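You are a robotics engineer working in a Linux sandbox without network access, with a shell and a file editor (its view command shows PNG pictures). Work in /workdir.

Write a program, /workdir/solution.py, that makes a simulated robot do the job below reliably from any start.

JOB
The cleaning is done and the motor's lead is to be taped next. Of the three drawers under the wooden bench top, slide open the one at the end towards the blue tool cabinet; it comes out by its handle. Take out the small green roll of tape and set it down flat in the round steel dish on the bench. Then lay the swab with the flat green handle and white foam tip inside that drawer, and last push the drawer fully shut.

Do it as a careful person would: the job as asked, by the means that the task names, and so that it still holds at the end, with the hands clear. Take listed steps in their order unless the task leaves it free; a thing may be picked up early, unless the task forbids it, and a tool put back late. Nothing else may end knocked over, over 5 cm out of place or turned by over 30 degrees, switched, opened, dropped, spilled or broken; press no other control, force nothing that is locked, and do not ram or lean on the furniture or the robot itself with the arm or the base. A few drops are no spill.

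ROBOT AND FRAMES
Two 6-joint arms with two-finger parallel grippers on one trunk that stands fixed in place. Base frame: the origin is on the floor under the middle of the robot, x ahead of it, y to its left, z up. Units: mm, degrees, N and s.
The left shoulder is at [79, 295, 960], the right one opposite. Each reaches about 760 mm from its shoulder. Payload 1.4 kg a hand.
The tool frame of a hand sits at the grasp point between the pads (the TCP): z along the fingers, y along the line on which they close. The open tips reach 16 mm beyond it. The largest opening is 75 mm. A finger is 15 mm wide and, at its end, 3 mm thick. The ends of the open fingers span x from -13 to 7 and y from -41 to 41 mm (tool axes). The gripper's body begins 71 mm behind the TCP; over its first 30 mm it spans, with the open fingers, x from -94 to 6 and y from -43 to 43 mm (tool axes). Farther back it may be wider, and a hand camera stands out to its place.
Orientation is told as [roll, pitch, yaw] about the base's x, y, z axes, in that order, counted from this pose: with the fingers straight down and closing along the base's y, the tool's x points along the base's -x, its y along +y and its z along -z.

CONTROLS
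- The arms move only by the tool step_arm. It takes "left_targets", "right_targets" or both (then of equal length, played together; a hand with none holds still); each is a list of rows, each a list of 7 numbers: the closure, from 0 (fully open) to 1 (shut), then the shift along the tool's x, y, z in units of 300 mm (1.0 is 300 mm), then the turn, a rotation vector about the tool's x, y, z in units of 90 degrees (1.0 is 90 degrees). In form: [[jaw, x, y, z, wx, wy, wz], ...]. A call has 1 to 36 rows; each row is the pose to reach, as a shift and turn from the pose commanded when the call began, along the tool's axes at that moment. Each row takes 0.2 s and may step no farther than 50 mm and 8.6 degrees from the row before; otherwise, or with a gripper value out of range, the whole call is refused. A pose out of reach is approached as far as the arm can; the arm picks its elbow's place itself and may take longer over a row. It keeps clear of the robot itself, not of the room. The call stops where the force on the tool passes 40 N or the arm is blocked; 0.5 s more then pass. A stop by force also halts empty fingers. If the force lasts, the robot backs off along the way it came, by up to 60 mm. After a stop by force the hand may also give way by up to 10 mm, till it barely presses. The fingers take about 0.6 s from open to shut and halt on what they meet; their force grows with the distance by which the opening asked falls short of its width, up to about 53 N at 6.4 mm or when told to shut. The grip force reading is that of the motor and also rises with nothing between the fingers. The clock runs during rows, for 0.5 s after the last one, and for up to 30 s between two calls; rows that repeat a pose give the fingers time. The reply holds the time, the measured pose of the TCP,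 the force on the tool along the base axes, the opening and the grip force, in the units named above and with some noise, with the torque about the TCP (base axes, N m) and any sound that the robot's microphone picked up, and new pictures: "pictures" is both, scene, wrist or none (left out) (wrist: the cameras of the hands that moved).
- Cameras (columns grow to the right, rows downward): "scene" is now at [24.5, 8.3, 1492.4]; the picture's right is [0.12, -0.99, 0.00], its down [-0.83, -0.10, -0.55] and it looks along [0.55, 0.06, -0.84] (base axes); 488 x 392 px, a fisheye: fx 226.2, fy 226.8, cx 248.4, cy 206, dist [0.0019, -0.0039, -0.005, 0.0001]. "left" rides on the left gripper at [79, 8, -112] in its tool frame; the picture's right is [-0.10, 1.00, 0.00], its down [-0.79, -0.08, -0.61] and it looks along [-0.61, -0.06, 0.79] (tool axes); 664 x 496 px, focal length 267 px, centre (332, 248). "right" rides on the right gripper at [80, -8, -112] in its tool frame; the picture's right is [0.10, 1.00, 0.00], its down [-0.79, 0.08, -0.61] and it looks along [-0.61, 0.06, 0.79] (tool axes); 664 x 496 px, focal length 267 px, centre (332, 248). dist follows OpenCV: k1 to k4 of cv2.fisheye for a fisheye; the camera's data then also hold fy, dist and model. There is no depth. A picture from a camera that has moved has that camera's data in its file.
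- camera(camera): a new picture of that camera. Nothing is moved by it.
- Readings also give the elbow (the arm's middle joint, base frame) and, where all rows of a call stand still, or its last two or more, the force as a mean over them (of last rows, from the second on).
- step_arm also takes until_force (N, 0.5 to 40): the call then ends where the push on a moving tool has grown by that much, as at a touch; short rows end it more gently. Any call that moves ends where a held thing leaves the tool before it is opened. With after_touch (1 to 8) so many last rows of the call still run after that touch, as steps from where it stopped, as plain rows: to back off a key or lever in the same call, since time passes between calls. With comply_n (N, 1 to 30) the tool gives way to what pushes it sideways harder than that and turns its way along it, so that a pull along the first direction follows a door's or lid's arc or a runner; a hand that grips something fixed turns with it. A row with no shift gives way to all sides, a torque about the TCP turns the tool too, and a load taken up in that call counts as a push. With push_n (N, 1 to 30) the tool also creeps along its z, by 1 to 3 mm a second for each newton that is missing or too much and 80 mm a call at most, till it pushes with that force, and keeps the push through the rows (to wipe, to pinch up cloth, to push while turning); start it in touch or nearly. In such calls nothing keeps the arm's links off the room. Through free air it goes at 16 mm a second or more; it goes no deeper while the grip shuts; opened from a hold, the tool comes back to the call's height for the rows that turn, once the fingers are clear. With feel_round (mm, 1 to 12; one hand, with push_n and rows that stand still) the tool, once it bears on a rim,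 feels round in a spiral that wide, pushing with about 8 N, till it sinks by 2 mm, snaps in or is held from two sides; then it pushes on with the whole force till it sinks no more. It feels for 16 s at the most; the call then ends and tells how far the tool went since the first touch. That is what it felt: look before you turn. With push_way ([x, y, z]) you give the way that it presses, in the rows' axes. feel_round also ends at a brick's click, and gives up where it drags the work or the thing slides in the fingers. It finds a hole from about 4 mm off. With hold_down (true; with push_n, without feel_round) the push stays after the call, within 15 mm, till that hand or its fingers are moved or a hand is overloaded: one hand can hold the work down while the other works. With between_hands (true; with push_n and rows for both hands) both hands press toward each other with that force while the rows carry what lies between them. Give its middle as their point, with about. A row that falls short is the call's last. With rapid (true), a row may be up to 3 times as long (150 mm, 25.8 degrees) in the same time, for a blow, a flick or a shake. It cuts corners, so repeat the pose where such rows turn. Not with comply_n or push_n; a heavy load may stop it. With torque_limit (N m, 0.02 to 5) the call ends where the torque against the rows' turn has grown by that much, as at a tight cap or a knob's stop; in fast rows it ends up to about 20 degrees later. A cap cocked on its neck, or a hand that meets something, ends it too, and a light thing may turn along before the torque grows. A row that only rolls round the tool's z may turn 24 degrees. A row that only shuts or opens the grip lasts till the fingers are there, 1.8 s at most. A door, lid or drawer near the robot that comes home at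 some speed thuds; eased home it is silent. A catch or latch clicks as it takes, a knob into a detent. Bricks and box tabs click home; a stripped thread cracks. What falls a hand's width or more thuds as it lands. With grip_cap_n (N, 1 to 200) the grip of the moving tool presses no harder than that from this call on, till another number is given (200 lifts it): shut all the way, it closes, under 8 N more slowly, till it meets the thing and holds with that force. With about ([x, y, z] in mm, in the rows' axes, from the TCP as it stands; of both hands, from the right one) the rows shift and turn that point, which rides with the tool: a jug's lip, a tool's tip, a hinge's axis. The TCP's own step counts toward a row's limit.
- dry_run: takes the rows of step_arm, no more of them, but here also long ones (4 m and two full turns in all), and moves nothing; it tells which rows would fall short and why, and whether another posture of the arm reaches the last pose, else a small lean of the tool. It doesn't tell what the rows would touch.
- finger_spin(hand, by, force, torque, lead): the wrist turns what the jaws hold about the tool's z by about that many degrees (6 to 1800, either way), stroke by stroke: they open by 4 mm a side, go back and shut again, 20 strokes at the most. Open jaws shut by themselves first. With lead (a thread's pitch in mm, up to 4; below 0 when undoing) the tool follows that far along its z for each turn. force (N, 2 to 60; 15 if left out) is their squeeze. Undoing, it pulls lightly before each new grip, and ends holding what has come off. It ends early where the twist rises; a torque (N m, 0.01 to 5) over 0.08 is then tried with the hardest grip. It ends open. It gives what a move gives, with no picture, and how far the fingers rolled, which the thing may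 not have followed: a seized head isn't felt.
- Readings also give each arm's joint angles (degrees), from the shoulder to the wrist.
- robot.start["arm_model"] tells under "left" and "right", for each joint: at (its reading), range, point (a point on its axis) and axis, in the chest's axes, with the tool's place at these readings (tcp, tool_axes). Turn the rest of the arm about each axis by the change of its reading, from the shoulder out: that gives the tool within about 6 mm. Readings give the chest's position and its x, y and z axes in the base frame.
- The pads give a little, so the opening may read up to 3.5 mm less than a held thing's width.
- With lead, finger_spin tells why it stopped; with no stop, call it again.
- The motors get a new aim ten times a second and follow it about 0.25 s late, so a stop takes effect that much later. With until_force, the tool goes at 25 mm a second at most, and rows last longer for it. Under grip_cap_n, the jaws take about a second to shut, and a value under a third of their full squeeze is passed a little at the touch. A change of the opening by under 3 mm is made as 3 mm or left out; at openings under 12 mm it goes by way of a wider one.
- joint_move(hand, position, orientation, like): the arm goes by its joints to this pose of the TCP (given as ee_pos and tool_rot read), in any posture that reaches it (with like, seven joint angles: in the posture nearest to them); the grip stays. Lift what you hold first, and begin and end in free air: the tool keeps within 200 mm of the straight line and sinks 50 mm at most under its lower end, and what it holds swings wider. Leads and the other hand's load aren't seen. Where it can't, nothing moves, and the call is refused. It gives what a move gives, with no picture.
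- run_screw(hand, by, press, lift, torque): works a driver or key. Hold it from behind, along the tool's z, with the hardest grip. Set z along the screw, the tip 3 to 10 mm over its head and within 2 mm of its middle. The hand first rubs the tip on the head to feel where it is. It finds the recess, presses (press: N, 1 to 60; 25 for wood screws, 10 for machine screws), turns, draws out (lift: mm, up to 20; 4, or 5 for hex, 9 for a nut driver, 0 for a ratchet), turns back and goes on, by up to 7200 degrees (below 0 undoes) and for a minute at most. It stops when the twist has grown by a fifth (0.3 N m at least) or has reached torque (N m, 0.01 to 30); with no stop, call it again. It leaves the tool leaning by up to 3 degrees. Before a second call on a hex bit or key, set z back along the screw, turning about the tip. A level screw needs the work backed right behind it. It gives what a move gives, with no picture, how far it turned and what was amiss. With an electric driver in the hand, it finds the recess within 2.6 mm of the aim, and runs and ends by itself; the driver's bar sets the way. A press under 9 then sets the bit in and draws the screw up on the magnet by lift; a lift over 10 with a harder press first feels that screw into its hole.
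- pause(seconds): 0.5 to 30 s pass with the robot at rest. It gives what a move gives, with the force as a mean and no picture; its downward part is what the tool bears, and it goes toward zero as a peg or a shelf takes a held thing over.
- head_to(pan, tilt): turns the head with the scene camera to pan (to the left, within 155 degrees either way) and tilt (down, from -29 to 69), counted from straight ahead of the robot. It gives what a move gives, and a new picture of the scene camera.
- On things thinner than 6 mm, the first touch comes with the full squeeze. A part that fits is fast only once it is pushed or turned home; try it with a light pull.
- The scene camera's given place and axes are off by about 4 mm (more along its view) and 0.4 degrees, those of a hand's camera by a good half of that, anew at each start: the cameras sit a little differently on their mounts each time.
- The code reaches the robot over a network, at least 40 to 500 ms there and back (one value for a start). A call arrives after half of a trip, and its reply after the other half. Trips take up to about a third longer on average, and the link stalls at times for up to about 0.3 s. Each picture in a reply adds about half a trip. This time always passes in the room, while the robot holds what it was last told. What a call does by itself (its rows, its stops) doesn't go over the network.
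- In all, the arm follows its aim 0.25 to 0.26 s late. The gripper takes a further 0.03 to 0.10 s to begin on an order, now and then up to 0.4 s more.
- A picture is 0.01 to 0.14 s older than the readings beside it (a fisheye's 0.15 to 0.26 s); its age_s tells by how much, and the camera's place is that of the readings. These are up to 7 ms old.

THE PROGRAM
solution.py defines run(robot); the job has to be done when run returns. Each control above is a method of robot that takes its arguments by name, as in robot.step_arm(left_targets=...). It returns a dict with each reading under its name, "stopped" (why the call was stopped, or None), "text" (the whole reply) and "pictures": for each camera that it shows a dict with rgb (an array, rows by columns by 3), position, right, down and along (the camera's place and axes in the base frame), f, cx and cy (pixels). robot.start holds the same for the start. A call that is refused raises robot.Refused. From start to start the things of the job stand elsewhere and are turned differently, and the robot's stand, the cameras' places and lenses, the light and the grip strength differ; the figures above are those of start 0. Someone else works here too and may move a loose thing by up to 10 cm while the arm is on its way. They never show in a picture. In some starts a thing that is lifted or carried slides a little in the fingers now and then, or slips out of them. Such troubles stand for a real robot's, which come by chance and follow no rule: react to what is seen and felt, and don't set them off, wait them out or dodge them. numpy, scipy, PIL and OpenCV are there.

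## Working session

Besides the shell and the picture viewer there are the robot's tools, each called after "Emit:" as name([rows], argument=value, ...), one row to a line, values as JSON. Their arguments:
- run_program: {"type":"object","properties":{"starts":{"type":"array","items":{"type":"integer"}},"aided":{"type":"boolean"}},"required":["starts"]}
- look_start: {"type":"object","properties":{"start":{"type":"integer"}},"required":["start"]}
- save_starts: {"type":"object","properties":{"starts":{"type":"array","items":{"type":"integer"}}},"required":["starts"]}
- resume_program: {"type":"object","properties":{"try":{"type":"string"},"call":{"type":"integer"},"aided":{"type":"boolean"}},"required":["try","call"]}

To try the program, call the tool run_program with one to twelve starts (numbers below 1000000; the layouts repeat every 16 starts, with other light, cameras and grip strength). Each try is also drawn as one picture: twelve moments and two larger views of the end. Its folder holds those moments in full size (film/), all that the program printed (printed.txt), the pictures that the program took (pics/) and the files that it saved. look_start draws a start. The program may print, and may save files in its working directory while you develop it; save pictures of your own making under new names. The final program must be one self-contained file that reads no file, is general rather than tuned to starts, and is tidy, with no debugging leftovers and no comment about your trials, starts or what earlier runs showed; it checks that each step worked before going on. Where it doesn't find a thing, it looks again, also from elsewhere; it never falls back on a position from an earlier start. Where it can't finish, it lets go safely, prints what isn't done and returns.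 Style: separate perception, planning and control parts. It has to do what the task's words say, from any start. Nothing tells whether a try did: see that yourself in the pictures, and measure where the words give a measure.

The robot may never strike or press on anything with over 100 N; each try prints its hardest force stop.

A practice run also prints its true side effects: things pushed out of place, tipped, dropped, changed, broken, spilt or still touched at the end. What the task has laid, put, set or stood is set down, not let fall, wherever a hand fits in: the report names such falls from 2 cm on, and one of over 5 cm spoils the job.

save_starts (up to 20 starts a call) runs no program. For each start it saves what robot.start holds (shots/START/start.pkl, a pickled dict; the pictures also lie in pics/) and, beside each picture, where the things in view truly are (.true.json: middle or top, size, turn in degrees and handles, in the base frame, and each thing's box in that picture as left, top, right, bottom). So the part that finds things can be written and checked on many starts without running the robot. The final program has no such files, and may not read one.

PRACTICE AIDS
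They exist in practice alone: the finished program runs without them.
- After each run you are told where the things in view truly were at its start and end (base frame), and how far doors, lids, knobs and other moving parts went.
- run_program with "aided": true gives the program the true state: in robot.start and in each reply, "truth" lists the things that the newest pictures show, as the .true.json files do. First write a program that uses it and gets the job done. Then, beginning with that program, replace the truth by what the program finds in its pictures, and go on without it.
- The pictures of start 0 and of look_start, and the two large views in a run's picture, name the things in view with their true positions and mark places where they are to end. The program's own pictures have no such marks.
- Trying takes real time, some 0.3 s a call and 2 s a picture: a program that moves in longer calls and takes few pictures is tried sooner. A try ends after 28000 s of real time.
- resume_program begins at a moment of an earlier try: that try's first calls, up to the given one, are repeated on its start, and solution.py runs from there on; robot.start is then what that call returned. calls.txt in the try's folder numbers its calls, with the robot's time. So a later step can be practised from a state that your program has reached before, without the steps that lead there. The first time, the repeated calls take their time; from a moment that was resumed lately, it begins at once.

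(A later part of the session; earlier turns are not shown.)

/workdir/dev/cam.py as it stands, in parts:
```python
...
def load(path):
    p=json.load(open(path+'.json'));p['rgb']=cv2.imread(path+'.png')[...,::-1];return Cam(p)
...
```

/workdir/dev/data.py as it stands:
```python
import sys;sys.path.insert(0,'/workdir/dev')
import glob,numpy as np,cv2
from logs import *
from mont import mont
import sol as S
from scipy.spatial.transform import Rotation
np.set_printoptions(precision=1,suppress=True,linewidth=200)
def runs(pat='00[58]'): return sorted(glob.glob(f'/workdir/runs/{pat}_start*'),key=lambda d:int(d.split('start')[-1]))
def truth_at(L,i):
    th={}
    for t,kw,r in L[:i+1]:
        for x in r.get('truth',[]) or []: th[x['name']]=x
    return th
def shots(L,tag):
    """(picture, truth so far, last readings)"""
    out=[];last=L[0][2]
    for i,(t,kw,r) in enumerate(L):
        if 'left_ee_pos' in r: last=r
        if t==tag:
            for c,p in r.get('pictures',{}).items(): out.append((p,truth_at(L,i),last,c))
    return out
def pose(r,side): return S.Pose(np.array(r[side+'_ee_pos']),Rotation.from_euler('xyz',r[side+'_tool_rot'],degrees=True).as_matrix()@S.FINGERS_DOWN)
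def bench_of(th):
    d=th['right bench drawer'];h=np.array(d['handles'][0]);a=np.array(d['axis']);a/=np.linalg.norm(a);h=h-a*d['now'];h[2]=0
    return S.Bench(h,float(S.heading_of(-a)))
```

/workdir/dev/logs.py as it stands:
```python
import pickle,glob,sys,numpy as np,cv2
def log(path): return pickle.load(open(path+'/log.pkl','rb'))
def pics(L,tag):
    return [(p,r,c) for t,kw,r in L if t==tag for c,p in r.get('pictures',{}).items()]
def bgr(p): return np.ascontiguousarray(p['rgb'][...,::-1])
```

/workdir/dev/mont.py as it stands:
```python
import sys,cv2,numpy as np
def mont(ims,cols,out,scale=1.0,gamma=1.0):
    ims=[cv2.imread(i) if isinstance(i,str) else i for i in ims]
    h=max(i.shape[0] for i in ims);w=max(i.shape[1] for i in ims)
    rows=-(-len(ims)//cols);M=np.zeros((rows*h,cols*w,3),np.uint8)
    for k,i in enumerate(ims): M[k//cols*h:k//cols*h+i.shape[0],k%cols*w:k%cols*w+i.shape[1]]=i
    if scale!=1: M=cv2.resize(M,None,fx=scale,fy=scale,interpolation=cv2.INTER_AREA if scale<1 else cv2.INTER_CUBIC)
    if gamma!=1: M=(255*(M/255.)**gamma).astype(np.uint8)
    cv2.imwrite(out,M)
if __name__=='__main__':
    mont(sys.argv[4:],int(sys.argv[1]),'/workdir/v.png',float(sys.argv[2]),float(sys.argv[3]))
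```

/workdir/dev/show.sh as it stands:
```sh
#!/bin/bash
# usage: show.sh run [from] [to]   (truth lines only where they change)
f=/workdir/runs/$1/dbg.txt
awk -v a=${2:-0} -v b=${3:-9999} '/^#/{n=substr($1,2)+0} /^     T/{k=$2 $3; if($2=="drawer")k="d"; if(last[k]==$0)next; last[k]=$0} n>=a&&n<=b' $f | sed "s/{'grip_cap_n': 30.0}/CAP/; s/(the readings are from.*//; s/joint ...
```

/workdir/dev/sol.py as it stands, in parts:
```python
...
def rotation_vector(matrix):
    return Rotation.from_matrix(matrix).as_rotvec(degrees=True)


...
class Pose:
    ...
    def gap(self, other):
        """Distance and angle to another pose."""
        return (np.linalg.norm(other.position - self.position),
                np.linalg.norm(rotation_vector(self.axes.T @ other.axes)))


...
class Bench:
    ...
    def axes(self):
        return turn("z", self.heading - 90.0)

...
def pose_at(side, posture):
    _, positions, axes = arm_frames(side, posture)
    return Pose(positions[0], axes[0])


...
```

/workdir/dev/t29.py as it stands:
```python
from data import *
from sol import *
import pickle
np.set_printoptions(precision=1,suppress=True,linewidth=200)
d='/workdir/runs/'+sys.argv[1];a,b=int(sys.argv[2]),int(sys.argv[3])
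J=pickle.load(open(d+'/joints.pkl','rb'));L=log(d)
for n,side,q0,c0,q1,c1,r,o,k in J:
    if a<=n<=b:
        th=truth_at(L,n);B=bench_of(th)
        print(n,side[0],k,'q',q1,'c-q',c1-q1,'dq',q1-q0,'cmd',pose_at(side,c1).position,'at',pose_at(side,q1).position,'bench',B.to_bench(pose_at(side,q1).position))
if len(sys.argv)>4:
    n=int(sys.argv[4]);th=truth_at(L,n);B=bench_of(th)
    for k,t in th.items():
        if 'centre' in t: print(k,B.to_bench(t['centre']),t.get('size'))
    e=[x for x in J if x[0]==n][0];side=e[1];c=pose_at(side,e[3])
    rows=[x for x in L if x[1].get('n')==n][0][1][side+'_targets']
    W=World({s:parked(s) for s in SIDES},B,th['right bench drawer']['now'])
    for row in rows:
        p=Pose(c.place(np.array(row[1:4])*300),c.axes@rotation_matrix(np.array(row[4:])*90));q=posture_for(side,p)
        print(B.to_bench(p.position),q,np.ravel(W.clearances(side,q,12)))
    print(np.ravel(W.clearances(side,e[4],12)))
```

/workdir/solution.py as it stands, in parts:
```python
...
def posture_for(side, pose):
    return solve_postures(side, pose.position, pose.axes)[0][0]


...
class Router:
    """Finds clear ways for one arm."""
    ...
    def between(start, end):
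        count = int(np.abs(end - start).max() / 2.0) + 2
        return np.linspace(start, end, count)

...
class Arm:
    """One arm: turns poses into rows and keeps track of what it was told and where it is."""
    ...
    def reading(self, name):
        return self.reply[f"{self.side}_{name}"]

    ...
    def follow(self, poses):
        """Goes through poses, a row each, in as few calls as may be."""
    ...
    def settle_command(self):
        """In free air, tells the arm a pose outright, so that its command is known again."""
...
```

```bash
cd /workdir/dev && cat > /tmp/tx.py <<'E'
import sys;sys.path.insert(0,'/workdir/dev')
from data import *
L=log('/workdir/runs/'+sys.argv[1])
for t,kw,r in L:
    if kw.get('n') in map(int,sys.argv[2:]):
        print(kw.get('n'),{k:np.round(v,3).tolist() if k.endswith('targets') and len(v)<5 else '..' for k,v in kw.items()});print('\n'.join(l for l in r['text'].split('\n') if not l.startswith(('right_','chest','head'))))
E
python /tmp/tx.py 022_start129 84 85 86 87; /workdir/dev/show.sh 022_start129 66 79 | grep -v -E "^#.*(pause|camera)|T dish" | cut -c1-170; cd /workdir/dev; OMP_NUM_THREADS=1 python t29.py 022_start129 68 86
```

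```text
84 {'left_targets': [[1.0, 0.0, 0.0, 0.0, 0.0, 0.0, 0.0], [1.0, 0.0, 0.0, 0.0, 0.0, 0.0, 0.0], [1.0, 0.0, 0.0, 0.0, 0.0, 0.0, 0.0]], 'pictures': '..', 'grip_cap_n': '..', 'n': '..'}
time_s: 177.8
left_ee_pos: [410.8, -28.7, 823.6]
left_tool_rot: [3.1, -4.6, -0.8]
left_wrist_force: [5.1, -4.7, 2.0]
left_mean force: [1.79, -1.42, 1.12]
left_ft_torque: [-0.01, 0.03, 0.03]
left_opening: 11.6
left_finger_force: 25.5
left_joint angles: [41.6, 63.3, 0.0, 43.2, 72.1, 95.3, 40.9]
left_elbow: [251.0, 130.0, 1078.9]
left joints allow a turn about the tool's z of: [160.0, -70.0]
85 {'left_targets': [[1.0, -0.003, 0.004, -0.039, -0.003, 0.001, -0.001], [1.0, -0.005, 0.008, -0.078, -0.005, 0.003, -0.002], [1.0, -0.008, 0.011, -0.118, -0.008, 0.004, -0.003]], 'pictures': '..', 'n': '..'}
time_s: 179.1
left_ee_pos: [423.2, -39.9, 855.6]
left_tool_rot: [0.6, -7.5, -0.3]
left_wrist_force: [-4.3, 5.4, -3.0]
left_ft_torque: [-0.51, -0.46, -0.1]
left_opening: 11.6
left_finger_force: 26.7
left_joint angles: [41.6, 63.9, 0.0, 34.6, 76.3, 95.4, 41.1]
left_elbow: [251.8, 129.1, 1076.0]
left joints allow a turn about the tool's z of: [20.0, -70.0]
86 {'left_targets': [[1.0, -0.025, -0.02, -0.001, 0.007, -0.008, 0.006]], 'pictures': '..', 'n': '..'}
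time_s: 180.0
left_ee_pos: [457.8, -69.5, 862.7]
left_tool_rot: [-5.6, -14.6, 0.6]
left_wrist_force: [-7.3, 8.1, -3.7]
left_ft_torque: [-1.1, -1.17, 0.01]
left_opening: 11.6
left_finger_force: 26.1
left_joint angles: [41.5, 69.6, 0.0, 22.0, 73.8, 95.5, 40.8]
left_elbow: [260.1, 123.1, 1052.0]
left joints allow a turn about the tool's z of: [0.0, -70.0]
87 {'left_targets': '..', 'pictures': '..', 'n': '..'}
time_s: 190.7
left_ee_pos: [420.6, 225.7, 730.4]
left_tool_rot: [-13.8, -16.6, 3.1]
left_wrist_force: [-8.6, 5.7, 29.0]
left_ft_torque: [-0.31, -1.08, 0.21]
left_opening: 11.2
left_finger_force: 26.8
left_joint angles: [5.6, 37.6, 0.0, 119.2, 4.8, 78.8, 8.5]
left_elbow: [240.0, 281.8, 1168.9]
left joints allow a turn about the tool's z of: [130.0, -110.0]
#66 t=156.2 l n=2 p=[425.4 -42.9 896.9] F=[-9.7 8.9 -5.7] o=43.9 g=0.1   
#67 t=157.1 l n=1 p=[437.6 -50.6 903.4] F=[-10.4 8.6 -5.1] o=43.9 g=0.0   
#68 t=158.2 l n=2 p=[432.0 -43.2 884.1] F=[2.8 -3.3 -1.1] o=43.9 g=0.1   
#69 t=159.3 l n=2 p=[435.7 -50.8 901.6] F=[9.3 -6.8 -2.3] o=43.9 g=0.1   
#70 t=160.9 l n=4 p=[408.8 -24.4 860.7] F=[11.0 -10.1 0.3] o=43.9 g=0.2   
   fit swab_outline 0.7 0.94 [ 1.8  0.2  0.2  0.2 -0.3 -0.3  0.   0.   0.1]
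SEEN swab [408.5 -25.9 818.2] 179.79 [ 3.9 -3.8 -0.4]
#73 t=165.1 l n=1 p=[426.1 -41.5 862.3] F=[-10.3 10.3 -2.8] o=43.9 g=0.0   
#74 t=166.0 l n=1 p=[426.1 -43.2 854.2] F=[-11.1 11.0 -2.0] o=43.9 g=0.0   
#75 t=166.9 l n=1 p=[428.4 -41.0 855.5] F=[0.3 -1.7 -2.8] o=43.9 g=0.2   
#76 t=167.7 l n=1 p=[419.2 -36.3 854.3] F=[-4.4 5.5 -3.2] o=43.9 g=0.1   
#77 t=169.0 l n=3 p=[403.8 -24.3 833.4] F=[5.6 -5.1 0.4] o=43.9 g=0.0   
#78 t=170.2 l n=2 p=[409.3 -24.5 825.9] F=[-3.9 2.8 -0.6] o=43.9 g=0.1   
#79 t=171.1 l n=1 p=[409.0 -27.8 823.0] F=[10.5 -8.6 1.4] o=43.9 g=0.0   
68 l 2 q [-40.5  61.2  33.2  76.3   2.9 -39.5] c-q [ 0.1 -0.2 -0.   9.2  0.2  0.2] dq [0.1 1.5 1.3 0.6 0.2 0.2] cmd [403.8 -16.5 888. ] at [432.  -43.2 884.1] bench [224.3 163.8 884.1]
69 l 2 q [-40.8  60.   31.6  76.1   2.8 -39.6] c-q [-0.1 -1.3  0.1  9.4 -0.2 -0.2] dq [-0.3 -1.2 -1.6 -0.2 -0.1 -0.2] cmd [404.7 -26.7 911.7] at [435.7 -50.8 901.6] bench [227.1 171.8 901.6]
70 l 4 q [-40.5  57.5  45.8  73.2   2.8 -39.5] c-q [ 0.2 -1.2  1.1 -0.8 -0.2  0.3] dq [ 0.3 -2.5 14.2 -2.9 -0.   0.1] cmd [409.7 -23.9 865.4] at [408.8 -24.4 860.7] bench [227.4 134.1 860.7]
73 l 1 q [-41.6  63.3  34.1  76.2   5.6 -40.9] c-q [-0.2  1.7 -1.4  5.8  0.1 -0.4] dq [ -1.1   5.9 -12.3   3.1   2.8  -1.4] cmd [408.1 -28.1 855.8] at [426.1 -41.5 862.3] bench [227.3 158.4 862.3]
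74 l 1 q [-41.6  64.6  33.4  76.1   5.4 -41.3] c-q [-0.2  1.2 -1.1  6.5 -0.2 -0.1] dq [-0.   1.3 -0.7 -0.1 -0.2 -0.4] cmd [405.2 -27.6 851.2] at [426.1 -43.2 854.2] bench [228.5 159.6 854.2]
75 l 1 q [-41.3  64.6  33.   76.3   5.4 -40.9] c-q [ 0.1 -1.1  1.1  6.3 -0.2  0.3] dq [ 0.3  0.  -0.4  0.2  0.   0.3] cmd [406.4 -21.5 862.3] at [428.4 -41.  855.5] bench [225.3 159.7 855.5]
76 l 1 q [-41.6  63.6  35.4  76.9   5.4 -40.9] c-q [-0.2 -0.3 -0.6  5.7 -0.2  0.2] dq [-0.3 -1.   2.4  0.6 -0.   0. ] cmd [401.4 -23.7 861.4] at [419.2 -36.3 854.3] bench [228.5 149.8 854.3]
77 l 3 q [-41.7  64.7  38.6  78.    5.3 -40.9] c-q [-0.1 -0.3  0.1  0.7 -0.1  0.2] dq [-0.1  1.1  3.2  1.  -0.1  0. ] cmd [400.9 -23.2 835.9] at [403.8 -24.3 833.4] bench [230.9 130.5 833.4]
78 l 2 q [-41.4  64.   41.5  74.4   5.5 -41.1] c-q [ 0.1 -1.   0.5 -0.5  0.2 -0.2] dq [ 0.3 -0.8  3.  -3.6  0.3 -0.2] cmd [412.  -24.9 831.6] at [409.3 -24.5 825.9] bench [227.1 134.5 825.9]
79 l 1 q [-41.7  63.4  43.1  72.6   5.5 -40.9] c-q [-0.1 -0.5  0.3 -0.3  0.2  0.2] dq [-0.3 -0.5  1.6 -1.9  0.   0.2] cmd [409.1 -28.6 825.1] at [409.  -27.8 823. ] bench [229.7 136.6 823. ]
80 l 2 q [-41.4  63.3  43.7  71.9   5.4 -40.9] c-q [ 0.1  1.3  0.2 -0.1 -0.2  0.2] dq [ 0.3 -0.1  0.6 -0.6 -0.2  0. ] cmd [408.4 -23.2 809.8] at [410.7 -26.3 821.2] bench [227.4 136.8 821.2]
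81 l 1 q [-41.6  63.6  43.2  72.4   5.3 -40.8] c-q [-0.3  1.9  0.7 -1.  -0.1 -0.4] dq [-0.2  0.3 -0.5  0.4 -0.1  0. ] cmd [404.4 -26.9 802.9] at [409.  -27.3 820.8] bench [229.3 136.3 820.8]
82 l 1 q [-41.6  63.6  43.5  71.9   5.4 -40.9] c-q [-0.2  2.1  1.7 -2.   0.3 -0.5] dq [-0.1 -0.1  0.2 -0.4  0.1 -0.1] cmd [405.1 -25.5 795.4] at [409.5 -28.3 820.3] bench [229.7 137.3 820.3]
83 l 2 q [-41.7  63.3  43.7  72.    5.4 -40.8] c-q [ 0.   0.3 -0.2 -0.1  0.  -0.1] dq [-0.  -0.3  0.2  0.1 -0.   0.1] cmd [409.5 -28.3 820.3] at [408.9 -28.  822. ] bench [229.9 136.7 822. ]
84 l 3 q [-41.6  63.2  43.3  72.    5.4 -40.8] c-q [-0.1  0.3  0.2 -0.1  0.  -0.1] dq [ 0.1 -0.  -0.4 -0.  -0.   0. ] cmd [409.5 -28.3 820.3] at [410.8 -28.7 823.6] bench [229.  138.5 823.6]
85 l 3 q [-41.6  63.8  34.6  76.3   5.4 -41.1] c-q [-0.1  1.1 -1.9  5.7  0.3 -0.2] dq [-0.   0.6 -8.7  4.3  0.  -0.3] cmd [409.1 -27.  855.8] at [423.2 -39.9 855.6] bench [228.2 155.2 855.6]
86 l 1 q [-41.6  69.5  22.2  73.7   5.5 -40.7] c-q [-0.1  1.3 -1.2 13.3  0.2  0.1] dq [  0.    5.6 -12.4  -2.6   0.1   0.3] cmd [416.6 -33.1 856.3] at [457.8 -69.5 862.7] bench [224.6 200.6 862.7]
```

```bash
cd /workdir/dev && cat > t30.py <<'E'
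from data import *
from sol import *
import pickle,os
np.set_printoptions(precision=1,suppress=True,linewidth=200)
ST=pickle.load(open('/tmp/starts.pkl','rb'));r=next(iter(ST.values()))
print([j['range'] for j in r['arm_model']['left']['joints']] if 'joints' in r['arm_model']['left'] else r['arm_model']['left'])
rows=[]
for d in sorted(glob.glob('/workdir/runs/02[0-9]_start*')+glob.glob('/workdir/runs/01[6789]_start*')):
    if not os.path.exists(d+'/joints.pkl'): continue
    for n,side,q0,c0,q1,c1,r,o,k in pickle.load(open(d+'/joints.pkl','rb')):
        if not r: rows.append((d[-12:],n,side,q1,c1,k))
Q=np.array([x[3] for x in rows]);C=np.array([x[4] for x in rows])
print(len(rows))
for lo in range(66,88,2):
    m=(C[:,3]>=lo)&(C[:,3]<lo+2)
    if m.any(): print(lo,m.sum(),np.percentile((C-Q)[m,3],[0,10,50,90,100]))
for x in rows:
    if x[4][3]>78 and x[3][2]<70: print(x[:3],x[3],x[4]-x[3],x[5])
E
OMP_NUM_THREADS=1 python t30.py | cut -c1-160 | head -90
```

```text
{'at': [7.87, 2.92, 0.0, 91.69, 85.35, 89.64, 7.92], 'range': [[-148.0, 173.0], [-88.0, 118.0], [0.0, 0.0], [2.0, 175.0], [-88.0, 88.0], [2.0, 178.0], [-118.0, 
7622
66 111 [-2.8 -1.2 -0.1  1.1  3.3]
68 141 [-3.7 -0.6  0.2  1.2  9.6]
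70 88 [-2.3 -1.2  0.1  0.8  5.4]
72 112 [-4.4 -1.5  0.2  1.   5.5]
74 319 [-3.9 -0.6  0.2  0.7  5.1]
76 760 [-7.4 -1.   0.1  0.8 12.2]
78 32 [-2.2 -0.6  0.5  2.1  3.8]
80 27 [-4.4 -2.5  0.3  2.4  4.1]
82 38 [-1.3 -0.3  1.1  5.7  7.6]
84 40 [-1.7 -0.9  0.7  8.9 10.2]
86 28 [-1.3 -1.   4.2  6.5 13.3]
('/016_start58', 66, 'left') [ 18.7  72.6  22.1  81.  -38.8  65.7] [-0.2  0.7 -1.1  0.8 -0.5  0.3] 5
('/016_start58', 67, 'left') [ 19.   73.   22.6  81.3 -38.9  66.2] [ 0.1  0.6 -1.6  0.9 -0.4  0.4] 1
('/016_start58', 68, 'left') [ 18.8  73.4  18.7  83.6 -39.1  66.5] [-0.3 -1.5  2.3 -1.3 -0.2  0.1] 2
('/016_start58', 69, 'left') [ 18.7  73.   16.8  82.7 -38.8  66.3] [-0.2 -1.7  4.2 -2.4  0.2 -0.3] 1
('/016_start58', 81, 'left') [ 18.7  70.2  23.7  77.8 -38.9  65.9] [ 0.2  1.3 -2.7  1.6 -0.3  0.2] 3
('/016_start59', 27, 'right') [49.8 66.1 45.3 80.   4.7 18.7] [-0.   1.2 -1.4  1.1  0.3  0.4] 13
('/016_start59', 40, 'right') [11.7 53.  45.9 84.4  8.  55.7] [ 0.   0.3  0.1 -0.1  0.3  0.6] 13
('/016_start59', 49, 'right') [11.5 52.7 44.6 85.2  7.9 55.6] [-0.1 -0.6  0.3 -0.2 -0.3 -0.2] 4
('/016_start71', 68, 'left') [ 1.2 51.2 38.4 86.4 -3.2 19.4] [-0.2  0.   1.5 -1.  -0.1  0. ] 26
('/016_start73', 120, 'left') [ 0.8 53.8 40.2 78.8 -1.6 18.9] [-0.1  0.3  0.5 -0.1 -0.   0.6] 27
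('/016_start73', 121, 'left') [-8.9 58.  35.8 79.4 -1.8 20.7] [-0.2 -0.4  1.2 -0.5  0.   0.3] 3
('/016_start73', 168, 'left') [ -8.7  54.6  42.6  80.4   0.2 -53.7] [-0.2 -0.   0.8 -0.1 -0.2 -0.3] 8
('/016_start73', 179, 'left') [ -8.6  53.1  43.3  79.8   0.3 -53.7] [ 0.1  0.6 -2.5  1.6  0.3  0.3] 4
('/017_start70', 86, 'left') [-40.4  48.7  45.7  87.9  64.8 -24.9] [ 0.1 -0.2  1.4 -1.3  0.5  0.5] 29
('/017_start72', 47, 'right') [-9.8 60.3 33.4 82.3  9.5 94.9] [-0.2  1.2 -1.3  1.4  0.5  0.1] 21
('/017_start72', 56, 'right') [-10.   59.4  32.9  82.3   9.4  94.7] [-0.1 -0.  -0.5  0.4 -0.4 -0.1] 5
('/017_start72', 121, 'right') [ 1.3 58.8 35.8 82.7  0.1 89.9] [-0.3  1.6 -2.5  4.3  0.3  0.2] 2
('/017_start72', 122, 'right') [ 1.2 59.  34.9 82.2 -0.1 89.7] [-0.2  1.4 -2.   4.8 -0.2 -0.1] 1
('/017_start72', 123, 'right') [ 1.5 60.  37.1 82.8 -0.2 89.8] [ 0.1  0.4 -1.2  4.2 -0.1  0.3] 2
('/017_start72', 124, 'right') [ 1.2 58.3 36.6 82.8  0.1 90. ] [-0.1 -0.2 -2.4  4.2  0.1  0.2] 2
('/017_start72', 127, 'right') [ 0.1 64.  34.4 82.   2.1 88.7] [-0.3  1.4 -0.9  5.   0.5 -0.5] 1
('/017_start72', 128, 'right') [-0.1 65.4 35.  82.3  2.3 88. ] [-0.2  0.8  0.1  4.7  0.5 -0.1] 2
('/017_start72', 129, 'right') [ 0.3 65.1 33.5 82.2  2.3 88.6] [ 0.1 -1.1  0.2  4.8  0.5  0.1] 2
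('/017_start72', 130, 'right') [-0.1 64.1 35.8 82.7  2.3 88.4] [-0.2 -0.4 -0.7  4.3  0.4 -0.3] 1
('/017_start72', 132, 'right') [-1.4 65.9 31.8 81.2  5.2 87. ] [-0.3  1.2 -1.3  5.8  0.5 -0.1] 1
('/017_start72', 133, 'right') [-1.5 67.4 29.6 80.8  5.2 87.2] [-0.2  0.3  0.6  6.2  0.6  0.2] 1
('/017_start72', 134, 'right') [-1.2 67.2 31.3 81.3  5.2 87.4] [ 0.1 -1.6  0.8  5.7  0.6  0.1] 1
('/017_start72', 135, 'right') [-1.5 66.6 31.4 81.6  5.5 87. ] [-0.2 -1.6  0.8  5.4  0.3 -0.2] 1
('/017_start72', 137, 'right') [-2.5 61.2 40.1 83.5  7.  86.8] [-0.2 -1.   1.1  1.9  0.5  0. ] 2
('/017_start72', 138, 'right') [-2.2 61.6 41.3 83.3  7.5 87.3] [0.1 0.7 0.  2.1 0.3 0.1] 2
('/017_start72', 139, 'right') [-2.5 62.  39.2 83.1  7.1 87.1] [-0.2  0.5  0.1  2.3 -0.1 -0.4] 1
('/017_start72', 140, 'right') [-2.1 61.7 40.9 83.3  7.1 87. ] [ 0.1 -0.9 -0.1  2.1  0.3 -0.3] 1
('/017_start72', 142, 'right') [-2.5 60.8 46.2 79.5  8.  85.9] [-0.3 -1.4  0.7 -0.6  0.3 -0.5] 2
('/017_start72', 147, 'right') [-2.4 59.8 41.4 83.5  8.1 85.5] [ 0.2 -0.6  1.  -0.5 -0.4 -0.1] 4
('/017_start72', 148, 'right') [-2.5 63.8 25.5 79.7  7.5 86. ] [-0.3 -0.3  1.6  7.3  0.  -0. ] 3
('/017_start81', 73, 'left') [-42.9  61.9  29.6  75.7   8.7 -41.7] [-0.3  0.6 -0.8 10.2 -0.3 -0.5] 4
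('/017_start89', 88, 'left') [ 1.7 53.8 40.4 78.9 -1.7 19.5] [-0.2  2.  -3.2  1.4  0.   0.4] 27
('/017_start89', 89, 'left') [-8.  57.3 36.4 79.  -1.9 21.1] [-0.1  2.2 -3.2  1.6  0.1  0.3] 3
('/017_start89', 119, 'left') [15.5 54.1 43.6 80.   0.5 -5.4] [-0.1  1.1 -1.6  0.9 -0.5  0.3] 23
('/017_start89', 134, 'left') [ -8.4  57.3  37.1  82.5   0.2 -53.4] [-0.4  1.2 -1.2  1.2 -0.2 -0.3] 9
('/017_start89', 145, 'left') [ -8.6  56.9  35.6  82.2   0.6 -53.6] [ 0.5 -0.5  0.5  0.8  0.   0.5] 5
('/017_start89', 148, 'left') [ -8.3  59.5  32.4  81.    4.  -58.6] [-0.2  1.5 -2.1  3.2  0.3 -0.2] 31
('/017_start89', 163, 'left') [-11.6  56.4  39.3  81.1   6.2 -56.6] [-0.2  0.8 -0.6  0.5 -0.1 -0.1] 3
('/017_start89', 205, 'left') [ -8.   58.5  34.1  81.6   3.9 -58.2] [-0.3  1.5 -1.8  1.6  0.3 -0.4] 31
('/017_start89', 222, 'left') [-11.8  61.9  28.6  80.    7.3 -56.4] [-0.3  0.9 -0.8  7.  -0.3 -0.2] 4
('/017_start89', 263, 'left') [ -8.3  56.9  37.3  80.8   4.1 -58.6] [-0.1  0.7 -0.5  0.3  0.2 -0.1] 30
('/017_start89', 265, 'left') [-11.1  53.2  45.6  77.8   5.6 -55.8] [-0.2 -0.2 -0.5  0.2  0.2  0.2] 2
('/017_start89', 319, 'left') [ -8.2  55.8  40.   79.3   4.  -58.4] [-0.2  2.5 -4.4  2.3  0.3 -0.4] 30
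('/017_start89', 379, 'left') [ -8.7  58.4  34.6  81.9   4.2 -59. ] [ 0.  -0.7  2.  -0.8  0.1  0. ] 30
('/017_start89', 433, 'left') [-10.1  52.   44.5  77.3   4.3 -54.9] [ 0.2  0.2 -1.2  0.7  0.1  0.2] 4
('018_start100', 88, 'left') [-24.5  51.5  42.6  85.1  37.2  -5.2] [-0.3  0.4  0.3 -0.3  0.8 -0.2] 28
('018_start103', 129, 'left') [  8.2  72.   19.4  88.   19.2 -47.8] [-0.1 -0.4  1.6 -1.   0.3 -0.3] 5
('018_start103', 130, 'left') [  8.5  71.2  18.1  87.5  19.  -47.9] [ 0.1 -1.2  2.9 -1.7 -0.1 -0.1] 2
('018_start103', 131, 'left') [  8.3  70.6  19.6  86.7  19.2 -47.8] [-0.2 -0.9  1.4 -0.9  0.1  0.3] 1
('018_start103', 132, 'left') [  8.3  71.6  19.7  87.3  18.9 -47.3] [-0.3 -0.2  1.3 -0.3 -0.1 -0.2] 2
('018_start103', 133, 'left') [  8.8  74.6  18.9  84.2  18.8 -46.7] [ 0.5  1.6  2.1 -2.7 -0.  -0. ] 3
('018_start103', 134, 'left') [  9.   73.8  20.5  83.1  18.6 -46.7] [ 0.5  3.2  0.5 -2.2  0.6 -0.6] 1
('018_start103', 135, 'left') [  9.   72.5  23.1  81.6  18.7 -47.1] [ 0.5  4.5 -2.1 -0.7  0.8 -0.6] 1
('018_start103', 136, 'left') [  9.   74.   20.1  83.4  18.7 -47. ] [ 0.5  3.   0.9 -1.1  0.8 -0.6] 1
('018_start103', 138, 'left') [  9.7  76.5  15.   84.9  19.  -45.9] [ 0.7  0.4  6.  -4.1  1.8 -0.3] 1
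('018_start103', 139, 'left') [ 10.3  76.9  13.8  85.2  19.5 -46.7] [ 0.3 -2.3  7.2 -4.4  1.3 -0.2] 2
('018_start103', 140, 'left') [  9.7  74.9  17.9  83.   20.1 -46.3] [-0.1 -1.6  3.1 -2.2  0.7  0. ] 1
('018_start103', 141, 'left') [ 10.   73.3  21.5  80.7  20.2 -46.4] [ 0.2  2.8 -0.5  0.1  0.6 -0.4] 2
('018_start103', 149, 'left') [ 11.9  73.5  21.8  76.7  19.9 -47.2] [ 0.3  3.5 -0.8  1.6 -0.3  0.4] 1
('018_start103', 150, 'left') [ 11.9  72.5  23.6  75.6  19.9 -47.1] [ 0.3  4.4 -2.6  2.7 -0.2  0.4] 1
('018_start103', 151, 'left') [ 11.9  72.8  23.1  75.9  19.9 -47.1] [ 0.3  4.1 -2.1  2.4 -0.3  0.5] 1
('018_start103', 153, 'left') [ 12.3  73.3  22.1  76.6  18.8 -46.9] [ 0.4  3.7 -1.1  2.1 -0.1  0.5] 1
('018_start103', 154, 'left') [ 12.3  73.3  22.1  76.6  18.8 -46.8] [ 0.3  3.7 -1.1  2.   0.4  0.4] 1
('018_start103', 155, 'left') [ 12.3  73.5  21.7  76.8  19.  -46.9] [ 0.4  3.5 -0.7  1.8  0.5  0.5] 1
('018_start103', 156, 'left') [ 12.3  73.5  21.7  76.8  19.  -46.9] [ 0.4  3.5 -0.7  1.8  0.5  0.5] 1
('018_start103', 161, 'left') [ 12.3  74.6  22.2  74.3  19.2 -46.7] [ 0.3  2.4 -1.2  3.8 -0.4  0.2] 3
('018_start103', 162, 'left') [ 11.4  70.9  20.5  83.9  19.1 -47.7] [ 0.  -0.8  0.5 -0.3 -0.3 -0.2] 5
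('018_start104', 41, 'right') [   3.3   58.5   34.9   82.2    0.4 -101.8] [-0.2  0.2  0.2  2.  -0.4 -0.1] 24
('018_start104', 52, 'right') [   3.    57.1   34.    82.1    0.4 -102. ] [-0.   0.5 -0.1  0.9  0.2 -0.1] 5
('018_start107', 48, 'right') [ 27.3  55.1  43.1  83.9  -2.4 -32.3] [-0.1  0.2 -0.4  0.6 -0.3 -0.3] 10
('018_start107', 58, 'right') [ 27.4  53.8  43.3  83.9  -2.5 -32.4] [ 0.3  0.4 -1.2  0.4  0.2  0.3] 4
('018_start110', 70, 'right') [ 20.4  68.8  23.3  85.    3.  -28.4] [ 0.2  1.4 -2.3  2.  -0.3  0.2] 2
```

```bash
cd /workdir/dev && cat > t31.py <<'E'
from data import *
from sol import *
import pickle
np.set_printoptions(precision=1,suppress=True,linewidth=200)
d='/workdir/runs/'+sys.argv[1];a,b=int(sys.argv[2]),int(sys.argv[3])
J=pickle.load(open(d+'/joints.pkl','rb'));L={kw.get('n'):r for t,kw,r in log(d)}
for n,side,q0,c0,q1,c1,r,o,k in J:
    if a<=n<=b:
        p=pose_at(side,q1);F=np.array(L[n][side+'_wrist_force']);T=np.array(L[n][side+'_ft_torque']);tau=[]
        for j in range(6):
            p2=pose_at(side,q1+0.01*np.eye(6)[j]);s=np.radians(.01)
            tau.append(F@(p2.position-p.position)/1000/s+T@np.radians(rotation_vector(p2.axes@p.axes.T))/s)
        print(n,k,'q',q1,'c-q',c1-q1,'tau',np.array(tau),[l for l in L[n]['text'].split('\n') if 'allow' in l][0][-16:])
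E
OMP_NUM_THREADS=1 python t31.py 022_start129 62 87; OMP_NUM_THREADS=1 python t31.py 017_start72 119 135
```

```text
62 22 q [-14.5   6.4  91.2  75.7  -0.2  -0.3] c-q [-0.1  0.5 -0.4  0.3  0.2  0.4] tau [-0.  -0.7 -1.4 -0.7 -0.1 -0. ]  [120.0, -120.0]
63 11 q [-37.2  54.7  42.3  78.6  -0.1 -37.2] c-q [-0.1  1.4 -1.8  3.   0.1 -0.3] tau [0.  1.8 3.4 3.2 0.2 0.5] : [160.0, -80.0]
66 2 q [-40.9  58.8  35.   76.7   2.7 -39.5] c-q [-0.1  2.3 -4.3  8.8  0.3 -0.4] tau [-0.1  2.7  3.2  2.4  0.   0.4] f: [10.0, -70.0]
67 1 q [-40.6  59.7  31.9  75.6   2.7 -39.7] c-q [ 0.3  1.3 -1.6  9.8  0.4 -0.3] tau [-0.4  2.2  2.8  2.3 -0.1  0.3] f: [10.0, -70.0]
68 2 q [-40.5  61.2  33.2  76.3   2.9 -39.5] c-q [ 0.1 -0.2 -0.   9.2  0.2  0.2] tau [-0.3 -0.9 -1.7 -2.1 -0.1 -0.2] f: [10.0, -80.0]
69 2 q [-40.8  60.   31.6  76.1   2.8 -39.6] c-q [-0.1 -1.3  0.1  9.4 -0.2 -0.2] tau [ 0.7 -0.6 -2.6 -3.8  0.3 -0.3] f: [10.0, -70.0]
70 4 q [-40.5  57.5  45.8  73.2   2.8 -39.5] c-q [ 0.2 -1.2  1.1 -0.8 -0.2  0.3] tau [ 0.  -1.6 -3.6 -3.6 -0.  -0.4] : [160.0, -80.0]
73 1 q [-41.6  63.3  34.1  76.2   5.6 -40.9] c-q [-0.2  1.7 -1.4  5.8  0.1 -0.4] tau [0.2 2.1 3.2 2.9 0.1 0.5] f: [20.0, -70.0]
74 1 q [-41.6  64.6  33.4  76.1   5.4 -41.3] c-q [-0.2  1.2 -1.1  6.5 -0.2 -0.1] tau [0.2 1.8 3.1 3.  0.2 0.5] f: [20.0, -70.0]
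75 1 q [-41.3  64.6  33.   76.3   5.4 -40.9] c-q [ 0.1 -1.1  1.1  6.3 -0.2  0.3] tau [-0.5  0.4 -0.4 -1.2 -0.1 -0.2] f: [20.0, -70.0]
76 1 q [-41.6  63.6  35.4  76.9   5.4 -40.9] c-q [-0.2 -0.3 -0.6  5.7 -0.2  0.2] tau [0.5 1.5 1.6 0.9 0.2 0.1] f: [20.0, -70.0]
77 3 q [-41.7  64.7  38.6  78.    5.3 -40.9] c-q [-0.1 -0.3  0.1  0.7 -0.1  0.2] tau [ 0.1 -1.2 -1.9 -1.8 -0.  -0.2] : [160.0, -70.0]
78 2 q [-41.4  64.   41.5  74.4   5.5 -41.1] c-q [ 0.1 -1.   0.5 -0.5  0.2 -0.2] tau [-0.3  0.9  1.3  1.1 -0.   0.1] : [160.0, -70.0]
79 1 q [-41.7  63.4  43.1  72.6   5.5 -40.9] c-q [-0.1 -0.5  0.3 -0.3  0.2  0.2] tau [ 0.5 -2.5 -3.7 -3.2  0.1 -0.4] : [160.0, -70.0]
80 2 q [-41.4  63.3  43.7  71.9   5.4 -40.9] c-q [ 0.1  1.3  0.2 -0.1 -0.2  0.2] tau [ 0.  -3.  -2.9 -1.8 -0.1 -0.3] : [160.0, -70.0]
81 1 q [-41.6  63.6  43.2  72.4   5.3 -40.8] c-q [-0.3  1.9  0.7 -1.  -0.1 -0.4] tau [-0.  -0.6  1.5  2.4 -0.1  0.3] : [160.0, -70.0]
82 1 q [-41.6  63.6  43.5  71.9   5.4 -40.9] c-q [-0.2  2.1  1.7 -2.   0.3 -0.5] tau [-0.3 -5.8 -4.6 -2.  -0.3 -0.3] : [160.0, -70.0]
83 2 q [-41.7  63.3  43.7  72.    5.4 -40.8] c-q [ 0.   0.3 -0.2 -0.1  0.  -0.1] tau [ 0.7 -1.2 -1.6 -1.3  0.2 -0.1] : [160.0, -70.0]
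84 3 q [-41.6  63.2  43.3  72.    5.4 -40.8] c-q [-0.1  0.3  0.2 -0.1  0.  -0.1] tau [ 0.1 -1.9 -2.2 -1.6 -0.1 -0.2] : [160.0, -70.0]
85 3 q [-41.6  63.8  34.6  76.3   5.4 -41.1] c-q [-0.1  1.1 -1.9  5.7  0.3 -0.2] tau [0.4 1.5 1.5 0.9 0.1 0.3] f: [20.0, -70.0]
86 1 q [-41.6  69.5  22.2  73.7   5.5 -40.7] c-q [-0.1  1.3 -1.2 13.3  0.2  0.1] tau [0.5 1.4 1.5 1.1 0.2 0.2] of: [0.0, -70.0]
87 23 q [ -5.6  37.5 119.2   4.8 -11.2  -8.5] c-q [  5.5 -11.1   8.8  18.9  11.2   8.2] tau [ 1.6 -9.  -2.5  0.1 -0.5 -0.1]  [130.0, -110.0]
119 26 q [ 1.6 47.2 56.1 74.1 -0.4 81.6] c-q [ 0.2  1.6 -2.2  1.3  0.4 -0.5] tau [ 0.2  2.   3.7  3.  -0.3 -0.5] f: [30.0, -50.0]
121 2 q [ 1.3 58.8 35.8 82.7  0.1 89.9] c-q [-0.3  1.6 -2.5  4.3  0.3  0.2] tau [ 1.4  2.2  3.4  3.   0.1 -0.7]  of: [20.0, 0.0]
122 1 q [ 1.2 59.  34.9 82.2 -0.1 89.7] c-q [-0.2  1.4 -2.   4.8 -0.2 -0.1] tau [ 1.3  3.   4.2  3.7  0.  -0.7]  of: [20.0, 0.0]
123 2 q [ 1.5 60.  37.1 82.8 -0.2 89.8] c-q [ 0.1  0.4 -1.2  4.2 -0.1  0.3] tau [ 0.2  2.4  3.1  2.5 -0.2 -0.6]  of: [20.0, 0.0]
124 2 q [ 1.2 58.3 36.6 82.8  0.1 90. ] c-q [-0.1 -0.2 -2.4  4.2  0.1  0.2] tau [-0.2  0.5 -0.6 -1.4 -0.2  0.2]  of: [20.0, 0.0]
125 4 q [ 1.5 56.6 49.4 77.4 -0.2 89.7] c-q [ 0.1  0.2 -1.2  0.6 -0.1 -0.2] tau [-0.4 -0.5 -1.  -0.8 -0.1  0.2] f: [20.0, -30.0]
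127 1 q [ 0.1 64.  34.4 82.   2.1 88.7] c-q [-0.3  1.4 -0.9  5.   0.5 -0.5] tau [ 1.   2.2  3.4  3.1 -0.1 -0.7]  of: [20.0, 0.0]
128 2 q [-0.1 65.4 35.  82.3  2.3 88. ] c-q [-0.2  0.8  0.1  4.7  0.5 -0.1] tau [ 0.  -0.3  0.2  0.3 -0.1 -0.2]  of: [20.0, 0.0]
129 2 q [ 0.3 65.1 33.5 82.2  2.3 88.6] c-q [ 0.1 -1.1  0.2  4.8  0.5  0.1] tau [ 0.3  1.7  1.7  1.  -0.3 -0.4]  of: [20.0, 0.0]
130 1 q [-0.1 64.1 35.8 82.7  2.3 88.4] c-q [-0.2 -0.4 -0.7  4.3  0.4 -0.3] tau [-0.4 -0.8 -2.  -2.4 -0.   0.4]  of: [20.0, 0.0]
132 1 q [-1.4 65.9 31.8 81.2  5.2 87. ] c-q [-0.3  1.2 -1.3  5.8  0.5 -0.1] tau [ 1.2  2.2  3.1  2.8 -0.  -0.7]  of: [30.0, 0.0]
133 1 q [-1.5 67.4 29.6 80.8  5.2 87.2] c-q [-0.2  0.3  0.6  6.2  0.6  0.2] tau [ 1.4  1.1  1.8  1.7  0.1 -0.6]  of: [30.0, 0.0]
134 1 q [-1.2 67.2 31.3 81.3  5.2 87.4] c-q [ 0.1 -1.6  0.8  5.7  0.6  0.1] tau [ 0.1  0.2 -0.9 -1.7 -0.2  0.1]  of: [30.0, 0.0]
135 1 q [-1.5 66.6 31.4 81.6  5.5 87. ] c-q [-0.2 -1.6  0.8  5.4  0.3 -0.2] tau [ 0.5  0.8  0.4 -0.2 -0.1 -0.2]  of: [30.0, 0.0]
```

```bash
cd /workdir/dev && cat > t32.py <<'E'
from data import *
from sol import *
import pickle,os
np.set_printoptions(precision=0,suppress=True,linewidth=200)
for d in sorted(glob.glob('/workdir/runs/02[0-9]_start*')+glob.glob('/workdir/runs/01[6789]_start*')):
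    if not os.path.exists(d+'/joints.pkl'): continue
    J=pickle.load(open(d+'/joints.pkl','rb'));G=[pose_at(x[1],x[4]).gap(pose_at(x[1],x[5])) for x in J]
    out=[]
    for i,(x,g) in enumerate(zip(J,G)):
        if not x[6] and (g[0]>33 or g[1]>8):
            nx=[f'{h[0]:.0f}/{h[1]:.0f}'+('S' if y[6] else '') for y,h in list(zip(J,G))[i+1:] if y[1]==x[1]][:3]
            out.append(f'   #{x[0]} {x[1][0]} n{x[8]} {g[0]:.0f}/{g[1]:.0f} c-q{x[5]-x[4]} q{x[4]} -> {nx}')
    if out: print(d[-12:]);print('\n'.join(out[:7]))
E
OMP_NUM_THREADS=1 python t32.py | cut -c1-170 | head -90
```

```text
/016_start58
   #109 l n20 36/1 c-q[-4. -1.  4. -3.  4. -2.] q[-28.  73.  75. -18.  30.  43.] -> ['1/0', '6/2', '29/1']
   #114 l n7 35/2 c-q[ 4. -3. -2.  4.  1.  3.] q[126.  10.  93.  72.  -1.  -3.] -> ['3/1', '4/1', '7/1']
/016_start59
   #125 l n20 42/3 c-q[ 2. -6. 16. -9.  2.  1.] q[-16.  87.  75. -50. -51. -80.] -> ['1/2', '0/0S', '9/1']
/016_start60
   #118 l n20 43/5 c-q[ 3. -4. 13. -6.  2.  2.] q[ -7.  84.  82. -51. -60. -72.] -> ['1/2', '11/4', '20/6']
   #122 l n36 95/7 c-q[-14.  17. -11.  -4.   2.  -7.] q[126. -14. 110.  67.  -1. -12.] -> ['1/0', '5/0', '2/0']
   #139 l n22 35/4 c-q[ 1. -7.  2.  1.  1.  1.] q[ 52.  12. 114.  21.  -6.  17.] -> ['23/3', '5/1', '8/1']
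/016_start61
   #45 r n1 35/5 c-q[0. 2. 1. 1. 0. 0.] q[18. 58. 58. 31. -2.  3.] -> ['3/0', '3/0', '9/1']
   #93 l n20 42/4 c-q[ 4. -4. 12. -3.  0.  6.] q[ -7.  80.  94. -50. -68. -67.] -> ['1/1', '10/3', '22/4']
   #97 l n36 68/5 c-q[-13.   9.  -9.   0.   5.  -9.] q[141.  -3. 101.  74.  -5.   8.] -> ['67/5', '3/1', '7/1']
   #98 l n1 67/5 c-q[-13.   9.  -9.   1.   4.  -9.] q[143.  -2. 100.  75.  -4.   9.] -> ['3/1', '7/1', '3/0']
/016_start62
   #110 l n20 43/4 c-q[ 2. -5. 16. -9.  1.  1.] q[-14.  88.  75. -52. -53. -80.] -> ['1/2', '12/3', '19/5']
   #114 l n36 86/6 c-q[-11.  15.  -9.  -4.   1.  -5.] q[113. -15. 107.  64.   2.  -8.] -> ['91/6', '4/1', '5/0']
   #115 l n5 91/6 c-q[-17.  10.  -6.  -2.   2. -11.] q[147.  -3.  97.  78.  -2.  11.] -> ['4/1', '5/0', '8/1']
/016_start63
   #117 l n20 47/5 c-q[ 2. -2. 13. -7.  3.  3.] q[-17.  81.  93. -60. -61. -77.] -> ['0/1', '0/0S', '5/1']
/016_start64
   #48 l n2 33/4 c-q[0. 2. 1. 2. 0. 0.] q[ 4. 63. 52. 22. -2.  6.] -> ['2/0', '2/0', '13/1']
   #101 l n20 37/3 c-q[-5. -2.  4. -3.  6. -3.] q[-28.  72.  77. -18.  28.  45.] -> ['1/1', '5/2', '29/1']
   #106 l n7 40/4 c-q[-1. -3. -5.  7.  3.  1.] q[131.  10.  96.  69.  -3.  -1.] -> ['5/1', '6/1', '8/1']
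/016_start65
   #116 l n20 51/7 c-q[ 6.  1.  4.  4. -0.  7.] q[ 13.  76. 118. -83. -59. -65.] -> ['0/1', '18/5', '21/4']
   #120 l n36 76/7 c-q[-6. 16. -8. -3. -2. -2.] q[136.  -8.  99.  79.   2.   2.] -> ['6/1', '4/1', '6/1']
   #158 l n31 46/4 c-q[-0.  8. -3. -5. -4.  2.] q[130.  -1.  94.  81.   4.  -2.] -> ['3/1', '6/2', '4/1']
/016_start71
   #17 r n28 55/8 c-q[-0.  4. -2.  6.  0.  1.] q[ 30. 104.  23.  -5.  13. -98.] -> ['0/0S', '43/7', '7/1']
   #19 r n8 43/7 c-q[ 0.  2. -0.  5.  1. -0.] q[  26.   74.   87.  -49.   16. -100.] -> ['7/1', '11/4', '1/1']
/016_start73
   #69 r n2 35/4 c-q[0. 2. 1. 1. 1. 0.] q[ 12.  70.  66.  14. -15.  25.] -> ['40/5', '39/5', '11/1']
   #70 r n1 40/5 c-q[-0.  2.  1.  2.  1.  1.] q[ 12.  70.  66.  14. -14.  25.] -> ['39/5', '11/1', '13/2']
   #71 r n3 39/5 c-q[-0.  3.  1.  2.  1.  1.] q[ 12.  70.  67.  14. -15.  25.] -> ['11/1', '13/2', '5/1']
   #79 r n2 33/4 c-q[ 0.  2.  0.  1. -0. -0.] q[39. 68. 47. 14.  5. -4.] -> ['2/0', '2/0', '15/1']
   #111 l n2 35/5 c-q[-0.  1.  1.  2. -0. -0.] q[-15.  70.  45.  11.  13.  -7.] -> ['4/0', '4/0', '7/0']
   #225 r n20 44/3 c-q[ -2. -11.  27. -18.  -2.  -0.] q[ 10.  92.  41. -10.  23.  71.] -> ['9/1', '1/2', '17/3']
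   #230 r n36 103/6 c-q[ 17.   6. -21.  10.  -6.  12.] q[-129.   -3.  114.   60.   13.   -6.] -> ['108/6', '4/0', '12/1']
/017_start67
   #83 l n1 34/4 c-q[-0.  1.  2.  1. -0. -0.] q[-47.  83.  39.  24.  10. -15.] -> ['40/5', '3/0', '3/0']
   #84 l n1 40/5 c-q[-0.  2.  1.  2.  0. -0.] q[-48.  83.  39.  23.  10. -15.] -> ['3/0', '3/0', '10/1']
/017_start68
   #68 l n1 33/4 c-q[ 0.  2.  1.  2. -1. -0.] q[-14.  67.  50.  17.  28. -25.] -> ['38/5', '39/5', '12/1']
   #69 l n1 38/5 c-q[ 0.  2.  1.  2. -1. -0.] q[-14.  67.  50.  16.  28. -25.] -> ['39/5', '12/1', '8/0']
   #70 l n3 39/5 c-q[ 0.  2.  1.  2. -0. -0.] q[-14.  67.  50.  16.  28. -26.] -> ['12/1', '8/0', '8/1']
/017_start69
   #123 l n4 36/9 c-q[ 0.  2. -1.  4.  8.  3.] q[ -3.  77. 107. -62. -78. -59.] -> ['0/0S', '0/0S', '0/0']
/017_start72
   #97 r n3 34/4 c-q[ 0.  2.  1.  1. -0.  0.] q[ 6. 69. 49.  3.  9. -1.] -> ['37/5', '42/6', '4/0']
   #98 r n1 37/5 c-q[-0.  1.  1.  2. -0. -0.] q[ 5. 69. 49.  2.  9. -1.] -> ['42/6', '4/0', '5/1']
   #99 r n1 42/6 c-q[ 0.  2.  1.  4. -0. -0.] q[ 6. 69. 50.  0.  9. -1.] -> ['4/0', '5/1', '12/1']
   #148 r n3 35/9 c-q[-0. -0.  2.  7.  0. -0.] q[-3. 64. 25. 80.  8. 86.] -> ['6/1', '6/1', '4/0']
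/017_start81
   #73 l n4 41/10 c-q[-0.  1. -1. 10. -0. -0.] q[-43.  62.  30.  76.   9. -42.] -> ['8/1', '6/1', '3/0']
/017_start87
   #32 r n2 34/5 c-q[0. 2. 0. 3. 0. 1.] q[ 19.  83.  34.  39. -26.  46.] -> ['23/4', '17/4', '10/2']
018_start100
   #78 l n2 37/5 c-q[-0.  2.  1.  2.  1. -0.] q[-29.  78.  51.  19. -28.  38.] -> ['36/5', '25/3', '3/0']
   #79 l n1 36/5 c-q[-0.  2.  1.  2.  1.  0.] q[-29.  78.  51.  19. -28.  39.] -> ['25/3', '3/0', '2/0']
018_start101
   #100 l n3 34/9 c-q[-0.  3. -1.  3.  8.  2.] q[ -1.  75. 109. -57. -78. -56.] -> ['36/9', '0/0S', '0/0']
   #101 l n36 36/9 c-q[ 0.  3. -0.  2.  8.  2.] q[ -6.  78.  99. -57. -75. -64.] -> ['0/0S', '0/0', '3/1']
018_start103
   #15 r n3 46/7 c-q[ 0.  1.  3.  4. -0.  1.] q[ 29. 105.  18.  -4.  13. -98.] -> ['57/10', '2/1', '9/2']
   #16 r n7 57/10 c-q[ 0.  2.  1.  7.  1. -0.] q[  25.   73.   87.  -50.   15. -100.] -> ['2/1', '9/2', '1/0']
   #82 l n2 34/5 c-q[ 0.  2.  1.  1. -1. -0.] q[-30.  74.  53.  52.  31. -91.] -> ['33/5', '22/3', '31/5']
   #83 l n1 33/5 c-q[ 1.  2.  1.  2. -1. -0.] q[-30.  74.  53.  52.  31. -91.] -> ['22/3', '31/5', '37/5']
   #86 l n1 37/5 c-q[ 1.  3.  1.  2. -1. -1.] q[-30.  75.  53.  50.  31. -90.] -> ['22/3', '33/4', '11/1']
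018_start105
   #71 l n2 34/4 c-q[-0.  2.  1.  1. -0.  0.] q[-15.  65.  52.  10.  12.  -7.] -> ['3/1', '2/1', '15/1']
018_start119
   #142 l n2 37/2 c-q[ 1.  4. -0. -3. -1.  1.] q[-21.  75.  41.  51.  10. -36.] -> ['8/1', '8/1', '3/0']
   #147 l n3 36/2 c-q[ 1.  3.  1. -4. -2.  1.] q[-21.  76.  40.  52.  11. -36.] -> ['46/3', '7/1', '3/1']
   #148 l n2 46/3 c-q[ 1.  4.  2. -4. -2.  1.] q[-21.  75.  41.  51.  11. -36.] -> ['7/1', '3/1', '3/0']
   #153 l n3 35/1 c-q[ 1.  3.  2. -5. -1.  1.] q[-21.  76.  39.  53.  10. -37.] -> ['46/3', '8/1', '10/1']
   #154 l n2 46/3 c-q[ 1.  3.  3. -4. -2.  1.] q[-21.  76.  40.  51.  10. -36.] -> ['8/1', '10/1', '2/0']
   #159 l n4 44/2 c-q[ 1.  4.  2. -4. -1.  0.] q[-21.  75.  41.  52.  10. -36.] -> ['46/2', '8/2', '5/1']
   #160 l n1 46/2 c-q[ 1.  4.  2. -4. -2.  1.] q[-21.  75.  41.  51.  10. -36.] -> ['8/2', '5/1', '3/0']
018_start121
   #47 r n2 33/5 c-q[-0.  2.  1.  2.  0. -0.] q[45. 70. 41. 21. -0.  0.] -> ['3/0', '2/0', '5/0']
   #129 r n3 33/4 c-q[-0.  2.  1.  1. -1. -0.] q[44. 66. 50. 17.  2. -2.] -> ['9/1', '10/1', '5/0']
/018_start99
   #78 l n1 34/5 c-q[-0.  2.  1.  2.  0. -0.] q[-44.  85.  34.  24.  -0.   0.] -> ['26/3', '2/0', '2/1']
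019_start103
   #15 r n3 39/6 c-q[ 0.  1.  0.  4. -0.  1.] q[ 29. 104.  21.  -5.  13. -98.] -> ['55/9', '6/1', '9/2']
   #16 r n7 55/9 c-q[ 0.  2.  1.  7.  1. -0.] q[  25.   73.   86.  -49.   15. -100.] -> ['6/1', '9/2', '1/0']
019_start132
   #87 l n2 34/5 c-q[-0.  2.  1.  2.  1. -0.] q[-26.  80.  48.  17. -33.  39.] -> ['33/5', '21/3', '34/5']
   #90 l n2 34/5 c-q[-0.  2.  0.  2.  1. -0.] q[-26.  81.  48.  16. -33.  39.] -> ['31/4', '38/5', '2/1']
```

```bash
cd /workdir && cp -r src /tmp/src_v16 && cat > dev/probe_pitch.py <<'E'

def dbg(*a): pass
def run(robot):
    np.set_printoptions(precision=1,suppress=True,linewidth=200)
    a=Arm(robot,'left');a.settle_command()
    def to(q):
        q=np.array(q,float);c=posture_for('left',a.command)
        path=Router.between(c,q);n=int(np.abs(q-c).max()/3)+1
        rows=np.linspace(c,q,n+1)[1:]
        a.follow([pose_at('left',r) for r in rows])
        j=a.reading('joint angles')
        print(q,'c-q',q-a.posture,'known',a.command_is_known,[l[:150] for l in a.reply['text'].split('\n') if not l.startswith(('left','right','time','chest','head'))])
    for az,sh,roll,yaw in((-41,35,-41,5),(-41,35,0,0),(0,35,-41,5),(-41,55,-41,5)):
        to([az,sh-10,60,65,yaw,roll]);to([az,sh,34,70,yaw,roll]);to([az,sh,34,82,yaw,roll]);to([az,sh,34,86,yaw,roll])
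    to([-41,55,21,87,5,-41]);to([-41,45,50,65,5,-41]);to([-41,40,60,65,5,-41])
E
cat src/*.py dev/probe_pitch.py > solution.py
```

```text
(no output)
```

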